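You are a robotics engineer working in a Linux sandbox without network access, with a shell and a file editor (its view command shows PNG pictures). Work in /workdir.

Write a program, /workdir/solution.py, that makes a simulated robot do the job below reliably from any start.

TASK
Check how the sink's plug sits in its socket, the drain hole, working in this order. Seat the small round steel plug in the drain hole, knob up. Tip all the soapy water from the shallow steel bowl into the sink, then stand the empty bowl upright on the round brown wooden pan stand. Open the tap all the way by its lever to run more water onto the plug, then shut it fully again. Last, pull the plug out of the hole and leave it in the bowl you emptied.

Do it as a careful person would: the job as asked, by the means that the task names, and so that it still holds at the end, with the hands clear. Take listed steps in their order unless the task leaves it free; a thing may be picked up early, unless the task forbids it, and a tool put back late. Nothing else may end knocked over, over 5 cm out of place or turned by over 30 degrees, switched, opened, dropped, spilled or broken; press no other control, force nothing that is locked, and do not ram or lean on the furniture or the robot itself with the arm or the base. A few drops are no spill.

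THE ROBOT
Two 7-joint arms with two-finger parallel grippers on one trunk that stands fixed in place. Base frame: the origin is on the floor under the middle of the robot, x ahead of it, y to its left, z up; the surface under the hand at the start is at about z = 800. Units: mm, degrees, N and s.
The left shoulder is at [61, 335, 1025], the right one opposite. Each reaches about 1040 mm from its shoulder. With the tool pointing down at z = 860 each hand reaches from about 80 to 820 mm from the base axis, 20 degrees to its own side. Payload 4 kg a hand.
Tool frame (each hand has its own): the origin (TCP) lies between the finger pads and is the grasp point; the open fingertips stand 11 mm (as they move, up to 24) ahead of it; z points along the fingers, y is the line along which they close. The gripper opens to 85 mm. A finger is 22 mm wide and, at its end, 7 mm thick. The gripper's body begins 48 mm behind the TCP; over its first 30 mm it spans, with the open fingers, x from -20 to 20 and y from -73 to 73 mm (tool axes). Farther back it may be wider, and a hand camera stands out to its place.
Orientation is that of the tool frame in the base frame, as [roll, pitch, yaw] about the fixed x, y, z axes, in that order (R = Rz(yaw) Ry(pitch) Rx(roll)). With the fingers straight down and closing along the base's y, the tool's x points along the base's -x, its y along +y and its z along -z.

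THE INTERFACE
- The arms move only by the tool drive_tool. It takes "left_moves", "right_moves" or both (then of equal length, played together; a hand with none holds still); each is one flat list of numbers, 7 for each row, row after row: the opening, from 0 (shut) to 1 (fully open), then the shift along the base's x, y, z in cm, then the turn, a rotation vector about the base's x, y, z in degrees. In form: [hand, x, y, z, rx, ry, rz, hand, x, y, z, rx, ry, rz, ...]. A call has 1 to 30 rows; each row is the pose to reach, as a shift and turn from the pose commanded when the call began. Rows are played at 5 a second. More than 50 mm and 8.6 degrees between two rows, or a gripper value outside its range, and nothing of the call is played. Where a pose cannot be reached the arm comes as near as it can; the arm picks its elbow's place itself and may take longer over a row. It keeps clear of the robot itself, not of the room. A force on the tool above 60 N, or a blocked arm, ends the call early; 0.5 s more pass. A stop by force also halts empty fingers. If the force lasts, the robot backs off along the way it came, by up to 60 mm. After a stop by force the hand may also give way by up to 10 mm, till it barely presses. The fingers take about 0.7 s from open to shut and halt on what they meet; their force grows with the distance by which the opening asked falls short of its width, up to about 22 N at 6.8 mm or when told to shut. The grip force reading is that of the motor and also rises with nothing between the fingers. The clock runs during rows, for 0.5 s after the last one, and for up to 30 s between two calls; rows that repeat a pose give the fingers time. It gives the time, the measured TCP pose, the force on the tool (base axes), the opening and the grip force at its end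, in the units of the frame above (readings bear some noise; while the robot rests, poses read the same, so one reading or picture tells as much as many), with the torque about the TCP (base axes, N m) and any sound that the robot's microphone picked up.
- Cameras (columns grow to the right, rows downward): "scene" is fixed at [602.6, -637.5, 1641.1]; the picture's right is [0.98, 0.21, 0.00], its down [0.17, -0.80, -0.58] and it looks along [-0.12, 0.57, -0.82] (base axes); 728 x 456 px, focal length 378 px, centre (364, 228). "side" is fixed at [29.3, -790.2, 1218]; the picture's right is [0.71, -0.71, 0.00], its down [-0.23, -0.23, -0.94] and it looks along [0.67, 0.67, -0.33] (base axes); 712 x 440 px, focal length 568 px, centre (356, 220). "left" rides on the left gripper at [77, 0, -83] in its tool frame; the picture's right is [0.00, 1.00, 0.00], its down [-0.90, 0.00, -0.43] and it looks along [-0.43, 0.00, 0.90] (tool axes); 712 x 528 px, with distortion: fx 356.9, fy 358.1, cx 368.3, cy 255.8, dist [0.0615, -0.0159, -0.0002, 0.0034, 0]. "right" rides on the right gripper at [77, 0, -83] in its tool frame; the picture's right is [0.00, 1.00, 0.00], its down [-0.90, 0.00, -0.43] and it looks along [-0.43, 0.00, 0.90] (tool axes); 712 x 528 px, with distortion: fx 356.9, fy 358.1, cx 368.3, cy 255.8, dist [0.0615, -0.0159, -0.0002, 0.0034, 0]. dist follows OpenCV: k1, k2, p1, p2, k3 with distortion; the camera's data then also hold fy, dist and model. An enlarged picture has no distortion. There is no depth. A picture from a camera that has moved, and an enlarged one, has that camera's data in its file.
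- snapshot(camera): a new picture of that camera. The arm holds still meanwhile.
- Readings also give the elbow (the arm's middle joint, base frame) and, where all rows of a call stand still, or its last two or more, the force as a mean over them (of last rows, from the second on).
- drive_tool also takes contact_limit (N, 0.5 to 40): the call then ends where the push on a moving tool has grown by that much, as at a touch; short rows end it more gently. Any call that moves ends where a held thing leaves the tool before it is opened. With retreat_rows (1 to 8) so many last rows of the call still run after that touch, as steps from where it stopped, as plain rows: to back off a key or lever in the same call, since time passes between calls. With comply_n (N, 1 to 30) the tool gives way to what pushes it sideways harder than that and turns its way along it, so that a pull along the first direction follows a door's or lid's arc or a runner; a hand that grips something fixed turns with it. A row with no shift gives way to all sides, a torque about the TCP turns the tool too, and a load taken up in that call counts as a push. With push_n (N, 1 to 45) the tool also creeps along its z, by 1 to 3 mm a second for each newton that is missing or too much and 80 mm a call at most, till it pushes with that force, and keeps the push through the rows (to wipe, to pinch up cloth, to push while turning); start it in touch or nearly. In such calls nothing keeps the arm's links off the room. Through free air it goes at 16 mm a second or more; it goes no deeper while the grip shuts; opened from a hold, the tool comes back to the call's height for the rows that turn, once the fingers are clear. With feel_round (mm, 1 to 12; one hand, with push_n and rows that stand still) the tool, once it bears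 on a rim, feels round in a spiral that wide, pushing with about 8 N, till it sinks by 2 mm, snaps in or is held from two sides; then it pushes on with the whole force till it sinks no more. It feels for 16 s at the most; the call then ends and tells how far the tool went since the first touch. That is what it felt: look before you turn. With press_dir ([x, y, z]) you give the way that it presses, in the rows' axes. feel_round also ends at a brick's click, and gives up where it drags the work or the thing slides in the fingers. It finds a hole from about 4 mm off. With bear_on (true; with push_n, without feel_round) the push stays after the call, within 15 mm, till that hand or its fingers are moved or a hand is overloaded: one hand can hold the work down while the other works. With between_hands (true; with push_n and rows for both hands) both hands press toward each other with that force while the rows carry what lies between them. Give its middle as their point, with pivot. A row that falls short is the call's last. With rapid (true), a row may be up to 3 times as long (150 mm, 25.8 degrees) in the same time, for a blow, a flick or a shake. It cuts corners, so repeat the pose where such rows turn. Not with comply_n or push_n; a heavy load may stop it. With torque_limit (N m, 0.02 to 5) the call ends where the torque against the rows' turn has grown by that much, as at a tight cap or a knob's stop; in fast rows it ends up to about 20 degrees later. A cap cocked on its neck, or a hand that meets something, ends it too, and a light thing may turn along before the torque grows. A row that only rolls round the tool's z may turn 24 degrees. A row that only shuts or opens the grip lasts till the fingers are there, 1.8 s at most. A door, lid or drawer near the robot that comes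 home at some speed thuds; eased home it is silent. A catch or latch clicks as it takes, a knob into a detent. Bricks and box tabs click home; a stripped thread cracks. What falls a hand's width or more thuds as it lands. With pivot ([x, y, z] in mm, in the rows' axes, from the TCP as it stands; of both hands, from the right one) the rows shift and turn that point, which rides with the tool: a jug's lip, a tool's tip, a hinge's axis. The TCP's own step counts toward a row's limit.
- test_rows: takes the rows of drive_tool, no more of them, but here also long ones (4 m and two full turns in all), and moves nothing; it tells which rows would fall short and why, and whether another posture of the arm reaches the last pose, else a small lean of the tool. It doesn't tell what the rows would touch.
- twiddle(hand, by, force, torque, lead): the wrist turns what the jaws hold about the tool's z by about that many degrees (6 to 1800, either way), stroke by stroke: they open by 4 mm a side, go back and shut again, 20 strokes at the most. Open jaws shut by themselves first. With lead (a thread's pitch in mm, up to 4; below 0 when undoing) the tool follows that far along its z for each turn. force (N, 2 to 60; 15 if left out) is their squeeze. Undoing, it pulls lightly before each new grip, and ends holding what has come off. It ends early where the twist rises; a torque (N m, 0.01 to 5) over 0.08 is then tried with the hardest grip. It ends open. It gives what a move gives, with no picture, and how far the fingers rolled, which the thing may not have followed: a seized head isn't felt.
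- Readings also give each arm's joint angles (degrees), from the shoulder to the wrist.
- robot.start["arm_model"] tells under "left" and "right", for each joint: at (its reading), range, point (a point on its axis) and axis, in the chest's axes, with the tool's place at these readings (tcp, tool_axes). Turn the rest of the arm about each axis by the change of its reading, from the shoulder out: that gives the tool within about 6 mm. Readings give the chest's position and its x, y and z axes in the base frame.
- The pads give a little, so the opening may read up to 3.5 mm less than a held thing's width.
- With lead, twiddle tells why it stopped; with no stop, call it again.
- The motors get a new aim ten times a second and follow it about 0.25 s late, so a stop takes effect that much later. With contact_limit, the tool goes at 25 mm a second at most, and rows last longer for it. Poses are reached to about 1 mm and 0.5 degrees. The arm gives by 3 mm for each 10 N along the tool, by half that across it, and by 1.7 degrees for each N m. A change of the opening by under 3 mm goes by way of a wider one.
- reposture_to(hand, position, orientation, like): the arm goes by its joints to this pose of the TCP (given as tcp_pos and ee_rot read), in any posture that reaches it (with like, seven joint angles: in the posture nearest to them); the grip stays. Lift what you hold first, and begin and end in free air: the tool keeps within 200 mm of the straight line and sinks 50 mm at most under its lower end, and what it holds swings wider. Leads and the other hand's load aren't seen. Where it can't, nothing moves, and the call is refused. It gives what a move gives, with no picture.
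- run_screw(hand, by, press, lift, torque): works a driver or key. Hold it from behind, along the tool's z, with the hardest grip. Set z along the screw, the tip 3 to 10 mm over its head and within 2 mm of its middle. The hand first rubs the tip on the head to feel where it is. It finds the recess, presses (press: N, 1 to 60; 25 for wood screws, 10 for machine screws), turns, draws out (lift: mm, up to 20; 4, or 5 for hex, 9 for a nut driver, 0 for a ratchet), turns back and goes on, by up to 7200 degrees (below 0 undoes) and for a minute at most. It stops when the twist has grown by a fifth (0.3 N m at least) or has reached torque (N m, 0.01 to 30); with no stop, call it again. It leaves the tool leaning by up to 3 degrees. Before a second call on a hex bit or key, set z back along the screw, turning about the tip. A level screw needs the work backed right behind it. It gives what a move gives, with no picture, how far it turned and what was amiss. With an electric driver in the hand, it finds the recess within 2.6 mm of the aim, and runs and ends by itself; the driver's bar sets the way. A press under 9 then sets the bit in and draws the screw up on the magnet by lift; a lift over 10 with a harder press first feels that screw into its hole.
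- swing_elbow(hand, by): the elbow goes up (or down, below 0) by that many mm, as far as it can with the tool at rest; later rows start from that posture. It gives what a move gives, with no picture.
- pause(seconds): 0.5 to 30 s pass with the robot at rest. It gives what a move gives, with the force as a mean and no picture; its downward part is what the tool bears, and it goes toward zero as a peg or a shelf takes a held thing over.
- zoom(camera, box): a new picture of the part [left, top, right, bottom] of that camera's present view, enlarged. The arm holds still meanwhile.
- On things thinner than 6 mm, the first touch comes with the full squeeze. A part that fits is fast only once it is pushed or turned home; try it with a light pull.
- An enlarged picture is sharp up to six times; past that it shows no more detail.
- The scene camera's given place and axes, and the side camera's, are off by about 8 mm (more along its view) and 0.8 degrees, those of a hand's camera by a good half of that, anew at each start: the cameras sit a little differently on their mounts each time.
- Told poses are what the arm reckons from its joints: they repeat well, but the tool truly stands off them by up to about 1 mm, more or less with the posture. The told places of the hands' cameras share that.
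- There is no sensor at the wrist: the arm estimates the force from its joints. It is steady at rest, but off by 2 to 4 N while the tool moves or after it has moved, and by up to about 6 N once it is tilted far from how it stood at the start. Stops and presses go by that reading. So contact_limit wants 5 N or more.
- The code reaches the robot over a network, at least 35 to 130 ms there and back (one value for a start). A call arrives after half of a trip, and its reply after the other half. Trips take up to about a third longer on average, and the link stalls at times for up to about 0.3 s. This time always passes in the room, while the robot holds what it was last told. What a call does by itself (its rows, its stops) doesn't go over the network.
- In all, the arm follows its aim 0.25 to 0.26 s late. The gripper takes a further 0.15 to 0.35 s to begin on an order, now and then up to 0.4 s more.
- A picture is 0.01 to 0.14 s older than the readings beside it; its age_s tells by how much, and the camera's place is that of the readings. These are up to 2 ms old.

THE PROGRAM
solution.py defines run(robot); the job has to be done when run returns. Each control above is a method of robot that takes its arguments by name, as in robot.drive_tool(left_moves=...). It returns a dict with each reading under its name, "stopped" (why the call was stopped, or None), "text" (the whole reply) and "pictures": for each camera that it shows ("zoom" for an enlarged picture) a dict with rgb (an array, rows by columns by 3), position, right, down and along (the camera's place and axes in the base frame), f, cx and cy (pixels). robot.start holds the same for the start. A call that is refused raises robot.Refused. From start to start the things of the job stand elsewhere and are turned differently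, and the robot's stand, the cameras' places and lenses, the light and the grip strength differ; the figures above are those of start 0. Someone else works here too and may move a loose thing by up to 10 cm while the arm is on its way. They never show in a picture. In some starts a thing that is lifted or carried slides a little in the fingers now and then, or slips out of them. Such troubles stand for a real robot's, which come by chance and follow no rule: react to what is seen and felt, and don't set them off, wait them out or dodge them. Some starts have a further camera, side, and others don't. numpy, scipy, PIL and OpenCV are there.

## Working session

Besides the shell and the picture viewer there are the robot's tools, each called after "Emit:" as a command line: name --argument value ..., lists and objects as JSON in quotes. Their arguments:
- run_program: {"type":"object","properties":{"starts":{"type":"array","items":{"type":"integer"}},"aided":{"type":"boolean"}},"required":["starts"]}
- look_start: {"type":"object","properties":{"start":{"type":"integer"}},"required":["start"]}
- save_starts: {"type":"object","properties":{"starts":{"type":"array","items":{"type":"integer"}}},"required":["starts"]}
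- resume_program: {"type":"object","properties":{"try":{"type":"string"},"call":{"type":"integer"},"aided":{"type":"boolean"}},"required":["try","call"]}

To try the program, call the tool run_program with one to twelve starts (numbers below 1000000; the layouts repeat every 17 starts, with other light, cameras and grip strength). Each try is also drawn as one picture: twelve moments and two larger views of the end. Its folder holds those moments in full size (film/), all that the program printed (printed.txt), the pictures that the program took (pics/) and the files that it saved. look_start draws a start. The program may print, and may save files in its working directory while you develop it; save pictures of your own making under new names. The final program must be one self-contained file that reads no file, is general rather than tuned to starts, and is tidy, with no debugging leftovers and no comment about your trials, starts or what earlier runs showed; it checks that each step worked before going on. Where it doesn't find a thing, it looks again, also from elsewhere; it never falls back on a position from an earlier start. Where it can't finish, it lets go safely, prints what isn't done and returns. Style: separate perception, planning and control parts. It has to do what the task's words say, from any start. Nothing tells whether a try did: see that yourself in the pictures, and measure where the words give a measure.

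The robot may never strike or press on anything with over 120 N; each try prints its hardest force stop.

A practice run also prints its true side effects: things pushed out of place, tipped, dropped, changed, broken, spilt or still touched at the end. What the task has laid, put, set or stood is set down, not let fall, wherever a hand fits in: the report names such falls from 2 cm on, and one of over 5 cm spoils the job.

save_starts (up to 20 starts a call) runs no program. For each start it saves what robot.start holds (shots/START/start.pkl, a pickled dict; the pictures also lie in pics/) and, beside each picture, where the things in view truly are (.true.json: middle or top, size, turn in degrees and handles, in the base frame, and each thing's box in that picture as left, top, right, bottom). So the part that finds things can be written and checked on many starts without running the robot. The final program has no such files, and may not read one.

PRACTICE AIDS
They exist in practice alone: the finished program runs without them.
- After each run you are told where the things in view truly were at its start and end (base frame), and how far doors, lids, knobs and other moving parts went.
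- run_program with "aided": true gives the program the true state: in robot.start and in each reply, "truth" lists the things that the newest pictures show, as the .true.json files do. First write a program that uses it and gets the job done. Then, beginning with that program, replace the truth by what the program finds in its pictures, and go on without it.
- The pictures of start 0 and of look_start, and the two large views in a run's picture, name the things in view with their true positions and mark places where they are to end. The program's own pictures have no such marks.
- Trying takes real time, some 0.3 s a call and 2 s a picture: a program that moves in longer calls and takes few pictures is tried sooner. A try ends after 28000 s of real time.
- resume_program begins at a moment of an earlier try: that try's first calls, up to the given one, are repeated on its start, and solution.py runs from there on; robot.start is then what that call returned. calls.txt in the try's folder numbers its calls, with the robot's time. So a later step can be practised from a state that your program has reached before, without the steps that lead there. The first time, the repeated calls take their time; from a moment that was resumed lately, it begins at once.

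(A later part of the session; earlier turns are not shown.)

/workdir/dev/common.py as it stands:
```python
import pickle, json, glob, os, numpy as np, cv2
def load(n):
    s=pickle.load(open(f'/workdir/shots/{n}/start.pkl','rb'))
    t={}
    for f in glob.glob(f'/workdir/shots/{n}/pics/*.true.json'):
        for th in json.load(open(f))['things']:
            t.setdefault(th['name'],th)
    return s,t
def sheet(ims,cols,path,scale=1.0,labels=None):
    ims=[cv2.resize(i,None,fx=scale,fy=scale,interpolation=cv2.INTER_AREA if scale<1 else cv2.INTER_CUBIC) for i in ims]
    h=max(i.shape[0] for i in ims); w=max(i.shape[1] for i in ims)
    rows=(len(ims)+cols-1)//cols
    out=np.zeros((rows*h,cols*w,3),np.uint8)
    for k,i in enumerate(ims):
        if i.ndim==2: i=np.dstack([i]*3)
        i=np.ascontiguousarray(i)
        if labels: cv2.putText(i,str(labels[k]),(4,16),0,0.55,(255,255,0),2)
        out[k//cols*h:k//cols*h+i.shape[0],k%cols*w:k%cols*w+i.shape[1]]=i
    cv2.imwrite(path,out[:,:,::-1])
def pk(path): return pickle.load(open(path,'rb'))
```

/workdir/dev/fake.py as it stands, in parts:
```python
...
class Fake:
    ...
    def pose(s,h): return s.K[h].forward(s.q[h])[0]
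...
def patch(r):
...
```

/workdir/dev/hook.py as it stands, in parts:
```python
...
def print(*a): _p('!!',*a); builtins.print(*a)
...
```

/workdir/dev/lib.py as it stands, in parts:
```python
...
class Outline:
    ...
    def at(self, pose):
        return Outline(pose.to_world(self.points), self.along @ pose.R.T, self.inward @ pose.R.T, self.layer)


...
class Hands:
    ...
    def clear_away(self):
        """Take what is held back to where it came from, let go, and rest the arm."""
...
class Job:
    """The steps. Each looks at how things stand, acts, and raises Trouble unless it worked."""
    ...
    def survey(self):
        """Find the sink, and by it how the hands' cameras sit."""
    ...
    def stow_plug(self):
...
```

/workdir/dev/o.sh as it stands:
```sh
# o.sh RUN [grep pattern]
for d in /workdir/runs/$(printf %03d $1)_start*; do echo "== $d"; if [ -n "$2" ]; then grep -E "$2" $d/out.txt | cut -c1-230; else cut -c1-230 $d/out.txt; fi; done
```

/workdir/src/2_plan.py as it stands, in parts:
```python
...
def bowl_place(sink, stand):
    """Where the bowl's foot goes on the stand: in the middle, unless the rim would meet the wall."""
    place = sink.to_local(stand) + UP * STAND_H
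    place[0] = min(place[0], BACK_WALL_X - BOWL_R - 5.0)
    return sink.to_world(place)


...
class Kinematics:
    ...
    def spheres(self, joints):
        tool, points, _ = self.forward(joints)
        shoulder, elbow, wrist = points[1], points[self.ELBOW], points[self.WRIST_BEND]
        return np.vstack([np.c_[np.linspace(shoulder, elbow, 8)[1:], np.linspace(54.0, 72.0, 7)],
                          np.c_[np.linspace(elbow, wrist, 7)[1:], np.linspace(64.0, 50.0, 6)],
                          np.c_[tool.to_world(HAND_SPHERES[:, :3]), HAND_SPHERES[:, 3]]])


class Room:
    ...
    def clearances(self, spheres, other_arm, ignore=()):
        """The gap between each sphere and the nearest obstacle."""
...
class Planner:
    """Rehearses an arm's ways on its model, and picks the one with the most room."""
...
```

Emit:
run_program --starts '[33,32,43,45,46,48,49,50,52,56]' --aided true

```text
start 33: the program ran to its end; ended at 296 s after 145 calls; force stops 0; side effects: none; picture: runs/022_start33/film.png
truly, at the start (base frame, mm): plug middle [392.0, 357.0, 813.0], turned 161.0 degrees; kitchen sink plug hole top [623.0, 0.0, 630.0], turned -90.0 degrees; steel bowl of soapy water middle [411.0, -404.0, 829.0], turned 169.0 degrees; sink bowl middle [594.0, 0.0, 642.0], turned -90.0 degrees; wooden pan stand middle [747.0, -354.0, 807.0], turned 152.0 degrees; tap lever middle [828.0, -60.0, 872.0], turned to 0.0 degrees (shut 0.0, open 40.0); tap spout middle [750.0, 0.0, 1072.0], turned to 0.0 degrees (shut 0.0, open 60.0); washing-up liquid middle [718.0, 390.0, 912.0], turned -90.0 degrees
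truly, at the end (base frame, mm): plug middle [744.0, -352.0, 830.0], turned 82.0 degrees; kitchen sink plug hole top [623.0, 0.0, 630.0], turned -90.0 degrees; steel bowl of soapy water middle [743.0, -353.0, 842.0], turned 99.0 degrees; sink bowl middle [594.0, 0.0, 642.0], turned -90.0 degrees; wooden pan stand middle [747.0, -354.0, 806.0], turned 152.0 degrees; tap lever middle [828.0, -60.0, 872.0], turned to 0.1 degrees (shut 0.0, open 40.0); washing-up liquid middle [718.0, 390.0, 912.0], turned -90.0 degrees; tap spout middle [750.0, 0.0, 1072.0], turned to -0.0 degrees (shut 0.0, open 60.0)
truly, parts that move: tap lever turns from 0 (shut) to 40 (open) degrees: 0 at the start, 0 to 40 on the way, 0.1 at the end; tap spout turns from 0 (shut) to 60 (open) degrees: 0 at the start, 0 to 0 on the way, -0 at the end; kitchen scale tare button slides from 0 (shut) to 2 (open) mm: -0 at the start, -0 to -0 on the way, -0 at the end; dial turns from 0 (shut) to 355 (open) degrees: 0 at the start, 0 to 0 on the way, 0 at the end
The job is done.

start 32: the program ran to its end; ended at 506 s after 262 calls; force stops 0; side effects: none; picture: runs/022_start32/film.png
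truly, at the start (base frame, mm): plug middle [525.0, 388.0, 813.0], turned 56.0 degrees; kitchen sink plug hole top [673.0, 0.0, 630.0], turned -90.0 degrees; steel bowl of soapy water middle [438.0, -353.0, 829.0], turned 44.0 degrees; sink bowl middle [644.0, 0.0, 642.0], turned -90.0 degrees; wooden pan stand middle [682.0, -381.0, 807.0], turned -146.0 degrees; tap lever middle [878.0, -60.0, 872.0], turned to 0.0 degrees (shut 0.0, open 40.0); tap spout middle [800.0, 0.0, 1072.0], turned to 0.0 degrees (shut 0.0, open 60.0)
truly, at the end (base frame, mm): plug middle [684.0, -378.0, 830.0], turned -22.0 degrees; kitchen sink plug hole top [673.0, 0.0, 630.0], turned -90.0 degrees; steel bowl of soapy water middle [684.0, -378.0, 842.0], turned -25.0 degrees; sink bowl middle [644.0, 0.0, 642.0], turned -90.0 degrees; wooden pan stand middle [682.0, -381.0, 806.0], turned -146.0 degrees; tap lever middle [878.0, -60.0, 872.0], turned to 0.0 degrees (shut 0.0, open 40.0); tap spout middle [800.0, 0.0, 1072.0], turned to 0.0 degrees (shut 0.0, open 60.0); washing-up liquid middle [830.0, 434.0, 912.0], turned -90.0 degrees
truly, parts that move: tap lever turns from 0 (shut) to 40 (open) degrees: 0 at the start, 0 to 40 on the way, 0 at the end; tap spout turns from 0 (shut) to 60 (open) degrees: 0 at the start, 0 to 0 on the way, 0 at the end; kitchen scale tare button slides from 0 (shut) to 2 (open) mm: -0 at the start, -0 to -0 on the way, -0 at the end; dial turns from 0 (shut) to 355 (open) degrees: 0 at the start, 0 to 0 on the way, 0 at the end; right sink cupboard door turns from 0 (shut) to 94 (open) degrees: 0 at the start, 0 to 0 on the way, 0 at the end
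Trouble in the step 'seat the plug in the drain': the plug slipped out of the fingers
Trouble in the step 'seat the plug in the drain': the way ahead is not clear
Trouble in the step 'seat the plug in the drain': the plug slipped out of the fingers
Trouble in the step 'pull the plug and leave it in the bowl': the fingers missed the plug
Trouble in the step 'pull the plug and leave it in the bowl': the plug slipped out of the fingers
The job is done.

start 43: the program ran to its end; ended at 283 s after 139 calls; force stops 0; side effects: none; picture: runs/022_start43/film.png
truly, at the start (base frame, mm): plug middle [457.0, 386.0, 813.0], turned -2.0 degrees; kitchen sink plug hole top [623.0, 0.0, 630.0], turned -90.0 degrees; steel bowl of soapy water middle [391.0, -397.0, 829.0], turned -100.0 degrees; sink bowl middle [594.0, 0.0, 642.0], turned -90.0 degrees; wooden pan stand middle [679.0, -416.0, 807.0], turned -25.0 degrees; tap lever middle [828.0, -60.0, 872.0], turned to 0.0 degrees (shut 0.0, open 40.0); tap spout middle [750.0, 0.0, 1072.0], turned to 0.0 degrees (shut 0.0, open 60.0); kitchen scale middle [470.0, -630.0, 809.0], turned -90.0 degrees
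truly, at the end (base frame, mm): plug middle [678.0, -414.0, 830.0], turned -91.0 degrees; kitchen sink plug hole top [623.0, 0.0, 630.0], turned -90.0 degrees; steel bowl of soapy water middle [677.0, -415.0, 842.0], turned 174.0 degrees; sink bowl middle [594.0, 0.0, 642.0], turned -90.0 degrees; wooden pan stand middle [679.0, -416.0, 806.0], turned -25.0 degrees; tap lever middle [828.0, -60.0, 872.0], turned to -0.0 degrees (shut 0.0, open 40.0); washing-up liquid middle [711.0, 390.0, 912.0], turned -90.0 degrees; tap spout middle [750.0, 0.0, 1072.0], turned to 0.0 degrees (shut 0.0, open 60.0)
truly, parts that move: tap lever turns from 0 (shut) to 40 (open) degrees: 0 at the start, 0 to 40 on the way, -0 at the end; tap spout turns from 0 (shut) to 60 (open) degrees: 0 at the start, 0 to 0 on the way, 0 at the end; kitchen scale tare button slides from 0 (shut) to 2 (open) mm: -0 at the start, -0 to -0 on the way, -0 at the end; dial turns from 0 (shut) to 355 (open) degrees: 0 at the start, 0 to 0 on the way, 0 at the end
The job is done.

start 45: the program ran to its end; ended at 298 s after 149 calls; force stops 0; side effects: none; picture: runs/022_start45/film.png
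truly, at the start (base frame, mm): plug middle [587.0, 414.0, 813.0], turned -164.0 degrees; kitchen sink plug hole top [573.0, 0.0, 630.0], turned -90.0 degrees; steel bowl of soapy water middle [389.0, -348.0, 829.0], turned 68.0 degrees; sink bowl middle [544.0, 0.0, 642.0], turned -90.0 degrees; wooden pan stand middle [686.0, -397.0, 807.0], turned 82.0 degrees; tap lever middle [778.0, -60.0, 872.0], turned to 0.0 degrees (shut 0.0, open 40.0); tap spout middle [700.0, 0.0, 1072.0], turned to 0.0 degrees (shut 0.0, open 60.0)
truly, at the end (base frame, mm): plug middle [686.0, -394.0, 830.0], turned 108.0 degrees; kitchen sink plug hole top [573.0, 0.0, 630.0], turned -90.0 degrees; steel bowl of soapy water middle [686.0, -395.0, 842.0], turned -34.0 degrees; sink bowl middle [544.0, 0.0, 642.0], turned -90.0 degrees; wooden pan stand middle [686.0, -397.0, 806.0], turned 82.0 degrees; tap lever middle [778.0, -60.0, 872.0], turned to -0.0 degrees (shut 0.0, open 40.0); tap spout middle [700.0, 0.0, 1072.0], turned to -0.0 degrees (shut 0.0, open 60.0); washing-up liquid middle [821.0, 390.0, 912.0], turned -90.0 degrees
truly, parts that move: tap lever turns from 0 (shut) to 40 (open) degrees: 0 at the start, 0 to 40 on the way, -0 at the end; tap spout turns from 0 (shut) to 60 (open) degrees: 0 at the start, 0 to 0 on the way, -0 at the end; kitchen scale tare button slides from 0 (shut) to 2 (open) mm: -0 at the start, -0 to -0 on the way, -0 at the end; dial turns from 0 (shut) to 355 (open) degrees: 0 at the start, 0 to 0 on the way, 0 at the end
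The job is done.

start 46: the program ran to its end; ended at 298 s after 153 calls; force stops 0; side effects: none; picture: runs/022_start46/film.png
truly, at the start (base frame, mm): plug middle [508.0, 304.0, 813.0], turned -12.0 degrees; kitchen sink plug hole top [623.0, 0.0, 630.0], turned -90.0 degrees; steel bowl of soapy water middle [441.0, -362.0, 829.0], turned 9.0 degrees; sink bowl middle [594.0, 0.0, 642.0], turned -90.0 degrees; wooden pan stand middle [682.0, -425.0, 807.0], turned 7.0 degrees; tap lever middle [828.0, -60.0, 872.0], turned to 0.0 degrees (shut 0.0, open 40.0); tap spout middle [750.0, 0.0, 1072.0], turned to 0.0 degrees (shut 0.0, open 60.0)
truly, at the end (base frame, mm): plug middle [677.0, -427.0, 830.0], turned -66.0 degrees; kitchen sink plug hole top [623.0, 0.0, 630.0], turned -90.0 degrees; steel bowl of soapy water middle [679.0, -426.0, 842.0], turned -61.0 degrees; sink bowl middle [594.0, 0.0, 642.0], turned -90.0 degrees; wooden pan stand middle [682.0, -425.0, 806.0], turned 7.0 degrees; tap lever middle [828.0, -60.0, 872.0], turned to -0.0 degrees (shut 0.0, open 40.0); tap spout middle [750.0, 0.0, 1072.0], turned to -0.0 degrees (shut 0.0, open 60.0); washing-up liquid middle [830.0, 390.0, 912.0], turned -90.0 degrees
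truly, parts that move: tap lever turns from 0 (shut) to 40 (open) degrees: 0 at the start, 0 to 40 on the way, -0 at the end; tap spout turns from 0 (shut) to 60 (open) degrees: 0 at the start, 0 to 0 on the way, -0 at the end; kitchen scale tare button slides from 0 (shut) to 2 (open) mm: -0 at the start, -0 to -0 on the way, -0 at the end; dial turns from 0 (shut) to 355 (open) degrees: 0 at the start, 0 to 0 on the way, 0 at the end
The job is done.

start 48: the program ran to its end; ended at 266 s after 134 calls; force stops 0; side effects: none; picture: runs/022_start48/film.png
truly, at the start (base frame, mm): plug middle [423.0, 407.0, 813.0], turned 6.0 degrees; kitchen sink plug hole top [723.0, 0.0, 630.0], turned -90.0 degrees; steel bowl of soapy water middle [465.0, -361.0, 829.0], turned -111.0 degrees; sink bowl middle [694.0, 0.0, 642.0], turned -90.0 degrees; wooden pan stand middle [743.0, -348.0, 807.0], turned 153.0 degrees; tap lever middle [928.0, -60.0, 872.0], turned to 0.0 degrees (shut 0.0, open 40.0); tap spout middle [850.0, 0.0, 1072.0], turned to 0.0 degrees (shut 0.0, open 60.0)
truly, at the end (base frame, mm): plug middle [745.0, -345.0, 830.0], turned -92.0 degrees; kitchen sink plug hole top [723.0, 0.0, 630.0], turned -90.0 degrees; steel bowl of soapy water middle [746.0, -344.0, 842.0], turned -165.0 degrees; sink bowl middle [694.0, 0.0, 642.0], turned -90.0 degrees; wooden pan stand middle [743.0, -348.0, 806.0], turned 153.0 degrees; tap lever middle [928.0, -60.0, 872.0], turned to 0.3 degrees (shut 0.0, open 40.0); washing-up liquid middle [880.0, 353.0, 912.0], turned -90.0 degrees; tap spout middle [850.0, 0.0, 1072.0], turned to -0.0 degrees (shut 0.0, open 60.0)
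truly, parts that move: tap lever turns from 0 (shut) to 40 (open) degrees: 0 at the start, 0 to 40 on the way, 0.3 at the end; tap spout turns from 0 (shut) to 60 (open) degrees: 0 at the start, 0 to 0 on the way, -0 at the end; kitchen scale tare button slides from 0 (shut) to 2 (open) mm: -0 at the start, -0 to -0 on the way, -0 at the end
The job is done.

start 49: the program ran to its end; ended at 269 s after 133 calls; force stops 0; side effects: none; picture: runs/022_start49/film.png
truly, at the start (base frame, mm): plug middle [525.0, 388.0, 813.0], turned 56.0 degrees; kitchen sink plug hole top [673.0, 0.0, 630.0], turned -90.0 degrees; steel bowl of soapy water middle [438.0, -353.0, 829.0], turned 44.0 degrees; sink bowl middle [644.0, 0.0, 642.0], turned -90.0 degrees; wooden pan stand middle [682.0, -381.0, 807.0], turned -146.0 degrees; tap lever middle [878.0, -60.0, 872.0], turned to 0.0 degrees (shut 0.0, open 40.0); tap spout middle [800.0, 0.0, 1072.0], turned to 0.0 degrees (shut 0.0, open 60.0)
truly, at the end (base frame, mm): plug middle [682.0, -381.0, 830.0], turned -37.0 degrees; kitchen sink plug hole top [673.0, 0.0, 630.0], turned -90.0 degrees; steel bowl of soapy water middle [682.0, -380.0, 842.0], turned -24.0 degrees; sink bowl middle [644.0, 0.0, 642.0], turned -90.0 degrees; wooden pan stand middle [682.0, -381.0, 806.0], turned -146.0 degrees; tap lever middle [878.0, -60.0, 872.0], turned to -0.0 degrees (shut 0.0, open 40.0); tap spout middle [800.0, 0.0, 1072.0], turned to -0.0 degrees (shut 0.0, open 60.0); washing-up liquid middle [830.0, 434.0, 912.0], turned -90.0 degrees
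truly, parts that move: tap lever turns from 0 (shut) to 40 (open) degrees: 0 at the start, 0 to 40 on the way, -0 at the end; tap spout turns from 0 (shut) to 60 (open) degrees: 0 at the start, 0 to 0 on the way, -0 at the end; kitchen scale tare button slides from 0 (shut) to 2 (open) mm: -0 at the start, -0 to -0 on the way, -0 at the end; dial turns from 0 (shut) to 355 (open) degrees: 0 at the start, 0 to 0 on the way, 0 at the end
The job is done.

start 50: the program ran to its end; ended at 282 s after 144 calls; force stops 0; side effects: none; picture: runs/022_start50/film.png
truly, at the start (base frame, mm): plug middle [392.0, 357.0, 813.0], turned 161.0 degrees; kitchen sink plug hole top [623.0, 0.0, 630.0], turned -90.0 degrees; steel bowl of soapy water middle [411.0, -404.0, 829.0], turned 169.0 degrees; sink bowl middle [594.0, 0.0, 642.0], turned -90.0 degrees; wooden pan stand middle [747.0, -354.0, 807.0], turned 152.0 degrees; tap lever middle [828.0, -60.0, 872.0], turned to 0.0 degrees (shut 0.0, open 40.0); tap spout middle [750.0, 0.0, 1072.0], turned to 0.0 degrees (shut 0.0, open 60.0)
truly, at the end (base frame, mm): plug middle [747.0, -351.0, 830.0], turned 72.0 degrees; kitchen sink plug hole top [623.0, 0.0, 630.0], turned -90.0 degrees; steel bowl of soapy water middle [745.0, -351.0, 842.0], turned 98.0 degrees; sink bowl middle [594.0, 0.0, 642.0], turned -90.0 degrees; wooden pan stand middle [747.0, -354.0, 806.0], turned 152.0 degrees; tap lever middle [828.0, -60.0, 872.0], turned to -0.0 degrees (shut 0.0, open 40.0); washing-up liquid middle [718.0, 390.0, 912.0], turned -90.0 degrees; tap spout middle [750.0, 0.0, 1072.0], turned to -0.0 degrees (shut 0.0, open 60.0)
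truly, parts that move: tap lever turns from 0 (shut) to 40 (open) degrees: 0 at the start, 0 to 40 on the way, -0 at the end; tap spout turns from 0 (shut) to 60 (open) degrees: 0 at the start, 0 to 0 on the way, -0 at the end; kitchen scale tare button slides from 0 (shut) to 2 (open) mm: -0 at the start, -0 to -0 on the way, -0 at the end; dial turns from 0 (shut) to 355 (open) degrees: 0 at the start, 0 to 0 on the way, 0 at the end
The job is done.

start 52: the program ran to its end; ended at 382 s after 184 calls; force stops 0; side effects: none; picture: runs/022_start52/film.png
truly, at the start (base frame, mm): plug middle [295.0, 402.0, 813.0], turned -4.0 degrees; kitchen sink plug hole top [573.0, 0.0, 630.0], turned -90.0 degrees; steel bowl of soapy water middle [331.0, -368.0, 829.0], turned 125.0 degrees; sink bowl middle [544.0, 0.0, 642.0], turned -90.0 degrees; wooden pan stand middle [684.0, -406.0, 807.0], turned 11.0 degrees; tap lever middle [778.0, -60.0, 872.0], turned to 0.0 degrees (shut 0.0, open 40.0); tap spout middle [700.0, 0.0, 1072.0], turned to 0.0 degrees (shut 0.0, open 60.0); kitchen scale middle [420.0, -630.0, 809.0], turned -90.0 degrees
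truly, at the end (base frame, mm): plug middle [687.0, -406.0, 830.0], turned -136.0 degrees; kitchen sink plug hole top [573.0, 0.0, 630.0], turned -90.0 degrees; steel bowl of soapy water middle [689.0, -406.0, 842.0], turned 26.0 degrees; sink bowl middle [544.0, 0.0, 642.0], turned -90.0 degrees; wooden pan stand middle [684.0, -406.0, 806.0], turned 11.0 degrees; tap lever middle [778.0, -60.0, 872.0], turned to -0.0 degrees (shut 0.0, open 40.0); tap spout middle [700.0, 0.0, 1072.0], turned to -0.0 degrees (shut 0.0, open 60.0); washing-up liquid middle [730.0, 442.0, 912.0], turned -90.0 degrees
truly, parts that move: tap lever turns from 0 (shut) to 40 (open) degrees: 0 at the start, 0 to 40 on the way, -0 at the end; tap spout turns from 0 (shut) to 60 (open) degrees: 0 at the start, 0 to 0 on the way, -0 at the end; kitchen scale tare button slides from 0 (shut) to 2 (open) mm: -0 at the start, -0 to -0 on the way, -0 at the end; dial turns from 0 (shut) to 355 (open) degrees: 0 at the start, 0 to 0 on the way, 0 at the end
Trouble in the step 'seat the plug in the drain': the plug slipped out of the fingers
Trouble in the step 'tip the bowl out and stand it on the pan stand': the arm has no safe way there
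The job is done.

start 56: the program ran to its end; ended at 282 s after 139 calls; force stops 0; side effects: none; picture: runs/022_start56/film.png
truly, at the start (base frame, mm): plug middle [610.0, 327.0, 813.0], turned 8.0 degrees; kitchen sink plug hole top [573.0, 0.0, 630.0], turned -90.0 degrees; steel bowl of soapy water middle [352.0, -386.0, 829.0], turned -168.0 degrees; sink bowl middle [544.0, 0.0, 642.0], turned -90.0 degrees; wooden pan stand middle [742.0, -361.0, 807.0], turned -115.0 degrees; tap lever middle [778.0, -60.0, 872.0], turned to 0.0 degrees (shut 0.0, open 40.0); tap spout middle [700.0, 0.0, 1072.0], turned to 0.0 degrees (shut 0.0, open 60.0)
truly, at the end (base frame, mm): plug middle [744.0, -357.0, 830.0], turned -68.0 degrees; kitchen sink plug hole top [573.0, 0.0, 630.0], turned -90.0 degrees; steel bowl of soapy water middle [743.0, -357.0, 842.0], turned 109.0 degrees; sink bowl middle [544.0, 0.0, 642.0], turned -90.0 degrees; wooden pan stand middle [742.0, -361.0, 807.0], turned -115.0 degrees; tap lever middle [778.0, -60.0, 872.0], turned to 0.0 degrees (shut 0.0, open 40.0); tap spout middle [700.0, 0.0, 1072.0], turned to -0.0 degrees (shut 0.0, open 60.0); washing-up liquid middle [770.0, 390.0, 912.0], turned -90.0 degrees
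truly, parts that move: tap lever turns from 0 (shut) to 40 (open) degrees: 0 at the start, 0 to 40 on the way, 0 at the end; tap spout turns from 0 (shut) to 60 (open) degrees: 0 at the start, 0 to 0 on the way, -0 at the end; kitchen scale tare button slides from 0 (shut) to 2 (open) mm: -0 at the start, -0 to -0 on the way, -0 at the end; dial turns from 0 (shut) to 355 (open) degrees: 0 at the start, 0 to 0 on the way, 0 at the end
The job is done.
```

```bash
cd /workdir; sh dev/o.sh 22 '!! (STOP|TEXT|Tr)|DEV glide' | cut -c1-215 | sed 's/; the commanded pose is now the measured one//; s/Trouble in the step//'; grep -B9 -A3 "not clear" runs/022_start32/out.txt | cut -c1-170;  grep -B7 -A5 "no safe" runs/022_start52/out.txt | cut -c1-170
```

```text
== /workdir/runs/022_start32
[91] !! STOP seat_plug stopped in row 12 (left hand): the held thing left the tool [564.5, 162.6, 869.8] [-0.1, -2.4, 0.4] 0.0
[92] !!  'seat the plug in the drain': the plug slipped out of the fingers
[134] !!  'seat the plug in the drain': the way ahead is not clear
[186] !!  'seat the plug in the drain': the plug slipped out of the fingers
[301] DEV glide take_bowl [-36.8  28.1  -2.7 129.8 -43.9  42.3 164.8] [-47.4  26.  -13.4 131.8 -42.8  39.5 165.9] [-39.5  25.4  -3.8 131.4 -45.4  42.9 168.6]
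[366] DEV glide turn_lever [ -3.8  71.8 -23.4  89.5  31.8 -67.   36.1] [-12.1  67.  -55.4  60.8  39.7  19.3  12.4] [-11.1  65.8 -52.7  60.9  35.6  19.2  15.5]
[403] !!  'pull the plug and leave it in the bowl': the fingers missed the plug
[448] !! STOP stow_plug stopped in row 12 (right hand): the held thing left the tool [670.1, -86.4, 846.8] [0.9, -0.4, 3.0] 0.0
[449] !!  'pull the plug and leave it in the bowl': the plug slipped out of the fingers
== /workdir/runs/022_start33
[86] DEV glide take_plug [  42.1   -2.9   -4.3  105.9   34.4   88.4 -109.9] [  35.9   15.6   -0.5  133.7   51.9   48.2 -137. ] [  39.9   15.1    4.4  134.1   51.    46.8 -135.5]
[164] DEV glide take_bowl [-46.5  28.9  -2.3 128.1 -37.1  45.8 168.3] [-56.1  26.9 -11.4 129.4 -35.9  44.4 169.2] [-59.6  27.7 -16.6 128.5 -32.   43.6 164. ]
[234] DEV glide turn_lever [ 19.1  66.4   8.6 101.2  13.8 -85.5  10.8] [-13.3  60.  -51.8  76.8  78.6  12.2 -36.2] [ -9.6  55.8 -42.8  77.9  66.7   7.5 -29.3]
== /workdir/runs/022_start43
[150] DEV glide take_bowl [-53.4  28.4  -9.1 130.8 -33.5  42.9 166.4] [-64.5  26.6 -19.5 132.4 -32.2  41.3 167.3] [-67.3  27.5 -23.8 131.8 -28.8  40.5 162.8]
[220] DEV glide turn_lever [ 20.   67.8   9.1 101.1  11.7 -87.9  13.4] [-13.5  59.9 -51.8  77.2  79.8  12.  -37.4] [-11.5  57.4 -46.8  77.5  70.1   9.5 -30.3]
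== /workdir/runs/022_start45
[154] DEV glide take_bowl [-31.8  -4.2   6.4 106.3 -27.3  91.6 133. ] [-33.    9.5   6.8 129.2 -33.2  60.8 153.5] [-38.3   9.7   1.  129.  -32.6  60.5 152.4]
[156] DEV glide take_bowl [-38.3   9.7   1.  129.  -32.6  60.5 152.4] [-44.5  20.7  -8.5 124.  -25.1  58.  160.9] [-38.5  20.3  -0.7 124.2 -27.4  59.4 164. ]
[164] DEV glide take_bowl [-47.3  29.8 -12.7 127.5 -25.5  45.3 164. ] [-59.5  28.8 -24.1 129.  -23.9  44.1 165. ] [-62.9  29.6 -28.5 128.6 -20.9  43.6 161.8]
[232] DEV glide turn_lever [  2.4  66.5 -14.6 109.5  25.3 -84.9  37.2] [-13.6  52.9 -43.3  86.5  39.4   1.3  -0.4] [-12.8  52.  -42.2  86.9  34.2   1.7   5. ]
== /workdir/runs/022_start46
[81] DEV glide take_plug [ 28.2  -6.1  -3.8 124.3  40.1  46.2 -77.6] [  24.1   14.7    0.7  135.4   84.5   24.3 -122.5] [  28.6   14.7    6.1  135.4   83.5   22.9 -121.5]
[170] DEV glide take_bowl [-37.3  28.8  -2.8 128.1 -41.6  43.2 162.5] [-50.5  27.1 -16.2 130.4 -40.1  39.3 163.8] [-42.1  26.4  -5.  130.6 -45.3  43.  170. ]
[235] DEV glide turn_lever [ -0.8  67.5 -17.9 100.5  28.2 -74.4  34. ] [-14.4  60.1 -50.   75.   42.   10.    3.6] [-13.4  58.7 -48.   75.6  37.4   9.9   7.7]
== /workdir/runs/022_start48
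[141] DEV glide take_bowl [-34.2  27.2  -3.4 133.4 -58.   35.5 161.8] [-46.8  25.  -18.  136.2 -58.6  29.4 163.4] [-36.9  24.1  -5.2 136.3 -62.4  34.7 167.1]
== /workdir/runs/022_start49
[142] DEV glide take_bowl [-36.2  28.5  -1.6 129.5 -43.9  43.  165. ] [-47.5  26.2 -13.4 131.7 -42.9  39.4 166.1] [-39.1  25.4  -3.1 131.9 -46.4  42.7 169.6]
== /workdir/runs/022_start50
[82] DEV glide take_plug [  41.8   -2.9   -4.8  106.2   34.1   88.4 -110.2] [  35.9   15.9   -1.1  134.    52.2   48.2 -138.1] [  40.2   15.5    4.1  134.6   51.5   46.6 -137.1]
[223] DEV glide turn_lever [ -1.5  68.  -18.9  99.9  28.9 -74.1  34.5] [-14.2  60.5 -50.1  74.5  41.2  10.2   4.7] [-13.3  59.1 -48.   75.2  37.2   9.9   8.1]
== /workdir/runs/022_start52
[103] !! STOP seat_plug stopped in row 13 (left hand): the held thing left the tool [390.2, 214.5, 869.2] [-1.7, -1.2, 0.9] 0.0
[105] !!  'seat the plug in the drain': the plug slipped out of the fingers
[139] DEV glide take_plug [  48.8    5.2   -7.4  113.3   30.1   84.6 -132.9] [  44.1   17.1   -3.8  131.2   40.7   56.9 -146.1] [  49.5   16.8    2.6  131.6   39.4   55.5 -144.7]
[195] DEV glide take_bowl [-27.7  -1.8  19.1 104.  -20.  101.1 153.9] [-43.   11.8   4.9 126.  -22.2  68.4 168.3] [-30.2  12.1  19.7 126.3 -24.   69.7 171.4]
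[195] !!  'tip the bowl out and stand it on the pan stand': the arm has no safe way there
[314] DEV glide turn_lever [  2.8  66.6 -14.2 109.5  25.1 -85.3  35.8] [-13.6  52.9 -43.2  86.5  40.6   1.2  -1.7] [-12.5  51.7 -41.6  87.2  36.2   1.2   2.6]
== /workdir/runs/022_start56
[142] DEV glide take_bowl [-48.4   9.4   1.9 129.4 -27.6  63.8 160.1] [-60.8  21.3 -17.2 124.3 -17.8  59.1 163. ] [-47.1  20.   -0.1 124.7 -22.5  61.4 169.4]
[150] DEV glide take_bowl [-65.7  31.6 -24.2 127.9 -13.9  45.5 161.6] [-75.8  31.  -33.3 128.7 -12.4  45.8 162.3] [-77.8  32.  -36.8 128.4  -9.5  45.6 158.2]
[104] choose_with_posture drain_views ((-33.693519134015375), ([ 45.2,  36.1,  30. , 109.5, -89.3,  21.7,  89.7])) cpu 0.6
[113] drain_state open 
[113] plug_on_drain None 
[113] plug_in_basin None 
[113] plug_on_counter None 
[113] choose_with_posture views_over ((0.0), ([ -0.6, -11.7,   0. , 113.1,  -0.3,  53.6,   0.7])) cpu 0.0
[122] plug_on_counter [552.3 254.4 801.8] err [ 0.3 -0.6 -1.2]
[122] choose_with_posture take_plug (((-29.339592275010855), 1.0), ([-90.4, -13.8, -60. , 107.5, -47.1,  65.9,  73.3])) cpu 5.2
[134] DEV swing take_plug [-90.4 -13.8 -60.  107.5 -47.1  65.9  73.3] [-84.7 -11.6 -57.3 107.6 -44.6  63.3  70.8]
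[134] !! Trouble in the step 'seat the plug in the drain': the way ahead is not clear
[134] choose  0 cpu 0.0
[145] bottle_on_counter [838.6 428.6 801.8] err [ 8.6 -5.4  1.8]
[145] plug_on_counter None 
[176] stand_at [ 685.3 -406.   801.4] err [ 1.3 -0.   1.4]
[176] bottle_on_counter [741.9 432.5 801.4] err [11.9 -9.5  1.4]
[176] drain_state covered 
[176] choose_with_posture take_bowl ((105.0), ([-47.2,  -1.2,   0. , 103.4, -20.3, 101.2, 154.5])) cpu 2.1
[192] DEV swing take_bowl [-47.2  -1.2   0.  103.4 -20.3 101.2 154.5] [-27.7  -1.8  19.1 104.  -20.  101.1 153.9]
[195] DEV glide take_bowl [-27.7  -1.8  19.1 104.  -20.  101.1 153.9] [-43.   11.8   4.9 126.  -22.2  68.4 168.3] [-30.2  12.1  19.7 126.3 -24.   69.7 171.4]
[195] bowl_at [ 330.4 -369.1  801.4] err [-0.6 -1.1  1.4]
[195] !! Trouble in the step 'tip the bowl out and stand it on the pan stand': the arm has no safe way there
[195] choose  0 cpu 0.0
[211] DEV swing  [ 4.9 -3.9  0.  99.5 -0.1 59.4  0.1] [-1.9 -3.6 -6.3 99.1 -0.6 59.6  1. ]
[212] bowl_at [ 332.8 -367.5  801.4] err [1.8 0.5 1.4]
[212] stand_at [ 685.4 -406.2  801.4] err [ 1.4 -0.2  1.4]
[212] bottle_on_counter [742.1 431.9 801.4] err [ 12.1 -10.1   1.4]
```

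```bash
cd /workdir/dev; cut -c1-200 cover.txt | sed "s/rm has no safe way there/NSW/g; s/ has no safe way there/NSW/g" | head -70
```

```text
counter 22 drain 573.0 [ -3. 371. 170.] ['way ahead is not clear']
== counter 40 of 40
== nearL 40 of 40
nearR 11 drain 573.0 [52. 54.  0.] ['NSW', 'CLEAR t arm cannot get clear', 'NSW', 'NSW', 'FAILED']
nearR 29 drain 623.0 [72. 23.  0.] ['NSW', 'CLEAR t arm cannot get clear', 'NSW', 'NSW', 'CLEAR t arm cannot get clear', 'FAILED']
== nearR 38 of 40
== bowl 40 of 40
== stand 40 of 40
basinL 8 drain 673.0 [-84. 184.   0.] ['way ahead is not clear']
== basinL 40 of 40
basinR 5 drain 573.0 [ 54. 116.   0.] ['NSW', 'CLEAR t arm cannot get clear', 'NSW', 'CLEAR t arm cannot get clear', 'NSW', 'CLEAR t arm cannot
basinR 21 drain 723.0 [48. 40.  0.] ['NSW', 'NSW', 'NSW', 'FAILED']
== basinR 38 of 40
```

```bash
cd /workdir/dev; cat > t.py <<'E'
from fake import *
import traceback
n=11; r=Fake(n,np.random.default_rng(0)); patch(r); job=Job(r); job.survey()
job.stand=r.at['stand'].copy(); r.at['bowl']=bowl_place(r.sink,job.stand); job.bowl_is_empty=job.bowl_is_set=job.tap_was_open=True
r.at['plug']=r.drain+[52,54,0]
o=Planner.choose_with_posture
def c(self,*a,**k):
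    x=o(self,*a,**k); print('cwp',x[0],x[1].p-r.drain,x[2]); return x
Planner.choose_with_posture=c
try: job.stow_plug()
except Trouble: print(traceback.format_exc()[-900:])
arm=job.arms['right']; print(arm.pose.p-r.drain,arm.joints,job.hands.held)
ob=job.arms['left'].model.spheres(job.arms['left'].joints)
g=job.room.clearances(arm.model.spheres(arm.joints),ob); print(g)
try: job.hands.clear_away()
except Trouble as t: print(t)
print(arm.pose.p-r.drain,arm.joints); g=job.room.clearances(arm.model.spheres(arm.joints),ob); print(g)
E
OMP_NUM_THREADS=1 python t.py; cut -c1-200 cover.txt | sed "s/rm has no safe way there/NSW/g; s/ has no safe way there/NSW/g" | tail -n +13
```

```text
cwp 47.72549914053577 [-61. -67. 243.] [  21.   28.    0.  122. -102.   16.  125.]
cwp (np.float64(-5.8275351489430065), 1.0) [-39.  63. 243.] [  54.   41.    0.   92.   53.   40. -100.]
~~~~~~~~~^^
  File "/workdir/dev/lib.py", line 1338, in stow_plug
    heading = self.hands.move_by_best(arm, headings_near(-10.0 * arm.side, 90.0),
                                      lambda h: way_up + way_into_bowl(way_up[-1], self.bowl, h), -1, speed=160.0)
  File "/workdir/dev/lib.py", line 1044, in move_by_best
    option = self.planner.choose(arm, options, way_of, ignore)
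  File "/workdir/dev/lib.py", line 837, in choose
    return self._best([(0.5 * rank, option) for rank, option in enumerate(options)],
           ~~~~~~~~~~^^^^^^^^^^^^^^^^^^^^^^^^^^^^^^^^^^^^^^^^^^^^^^^^^^^^^^^^^^^^^^^
                      lambda option: self.rate(arm, way_of(option), ignore))
                      ^^^^^^^^^^^^^^^^^^^^^^^^^^^^^^^^^^^^^^^^^^^^^^^^^^^^^^
  File "/workdir/dev/lib.py", line 871, in _best
    raise Trouble("the arm has no safe way there")
lib.Trouble: the arm has no safe way there

[46. 55. 63.] [  52.   65.    9.   82.   62.   24. -111.] Hold(name='plug', opening=44.0, least=14.0, most=26.0, short=4.0)
[233. 239. 250. 267. 287. 258. 202. 185. 171. 149. 130. 118. 102.  11.  11.  22.  41.  65.  93.  26.  35.  41.  23.  47.  30.  34.  37.  47.  30.  34.  37.]
the right arm cannot get clear
[-65.  59. 372.] [ 52.  30.  -7.  87.  45.  55. -87.]
[255. 300. 340. 382. 413. 375. 341. 309. 272. 235. 201. 168. 122. 106. 115. 106. 104. 109. 114.  99.  71. 105. 142.  99. 119. 106.  89. 114.  90.  73.  63.]
== basinR 38 of 40
== right 40 of 40
inbowl 1 drain 573.0 [  77. -409.  187.] ['NSW', 'NSW', 'NSW', 'FAILED']
```

```bash
cd /workdir; ls; wc -l src/*.py; cat dev/cover.txt
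```

```text
dev
out.txt
pics
runs
shots
solution.py
src
start0
view
  103 src/0_head.py
  428 src/1_see.py
  346 src/2_plan.py
  114 src/3_control.py
  566 src/4_job.py
 1557 total
counter 22 drain 573.0 [ -3. 371. 170.] ['way ahead is not clear']
== counter 40 of 40
== nearL 40 of 40
nearR 11 drain 573.0 [52. 54.  0.] [' has no safe way there', 'CLEAR t arm cannot get clear', ' has no safe way there', ' has no safe way there', 'FAILED']
nearR 29 drain 623.0 [72. 23.  0.] [' has no safe way there', 'CLEAR t arm cannot get clear', ' has no safe way there', ' has no safe way there', 'CLEAR t arm cannot get clear', 'FAILED']
== nearR 38 of 40
== bowl 40 of 40
== stand 40 of 40
basinL 8 drain 673.0 [-84. 184.   0.] ['way ahead is not clear']
== basinL 40 of 40
basinR 5 drain 573.0 [ 54. 116.   0.] [' has no safe way there', 'CLEAR t arm cannot get clear', ' has no safe way there', 'CLEAR t arm cannot get clear', ' has no safe way there', 'CLEAR t arm cannot get clear', 'FAILED']
basinR 21 drain 723.0 [48. 40.  0.] [' has no safe way there', ' has no safe way there', ' has no safe way there', 'FAILED']
== basinR 38 of 40
== right 40 of 40
inbowl 1 drain 573.0 [  77. -409.  187.] [' has no safe way there', ' has no safe way there', ' has no safe way there', 'FAILED']
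inbowl 7 drain 623.0 [ 163. -447.  187.] [' has no safe way there', ' has no safe way there', ' has no safe way there', 'FAILED']
```

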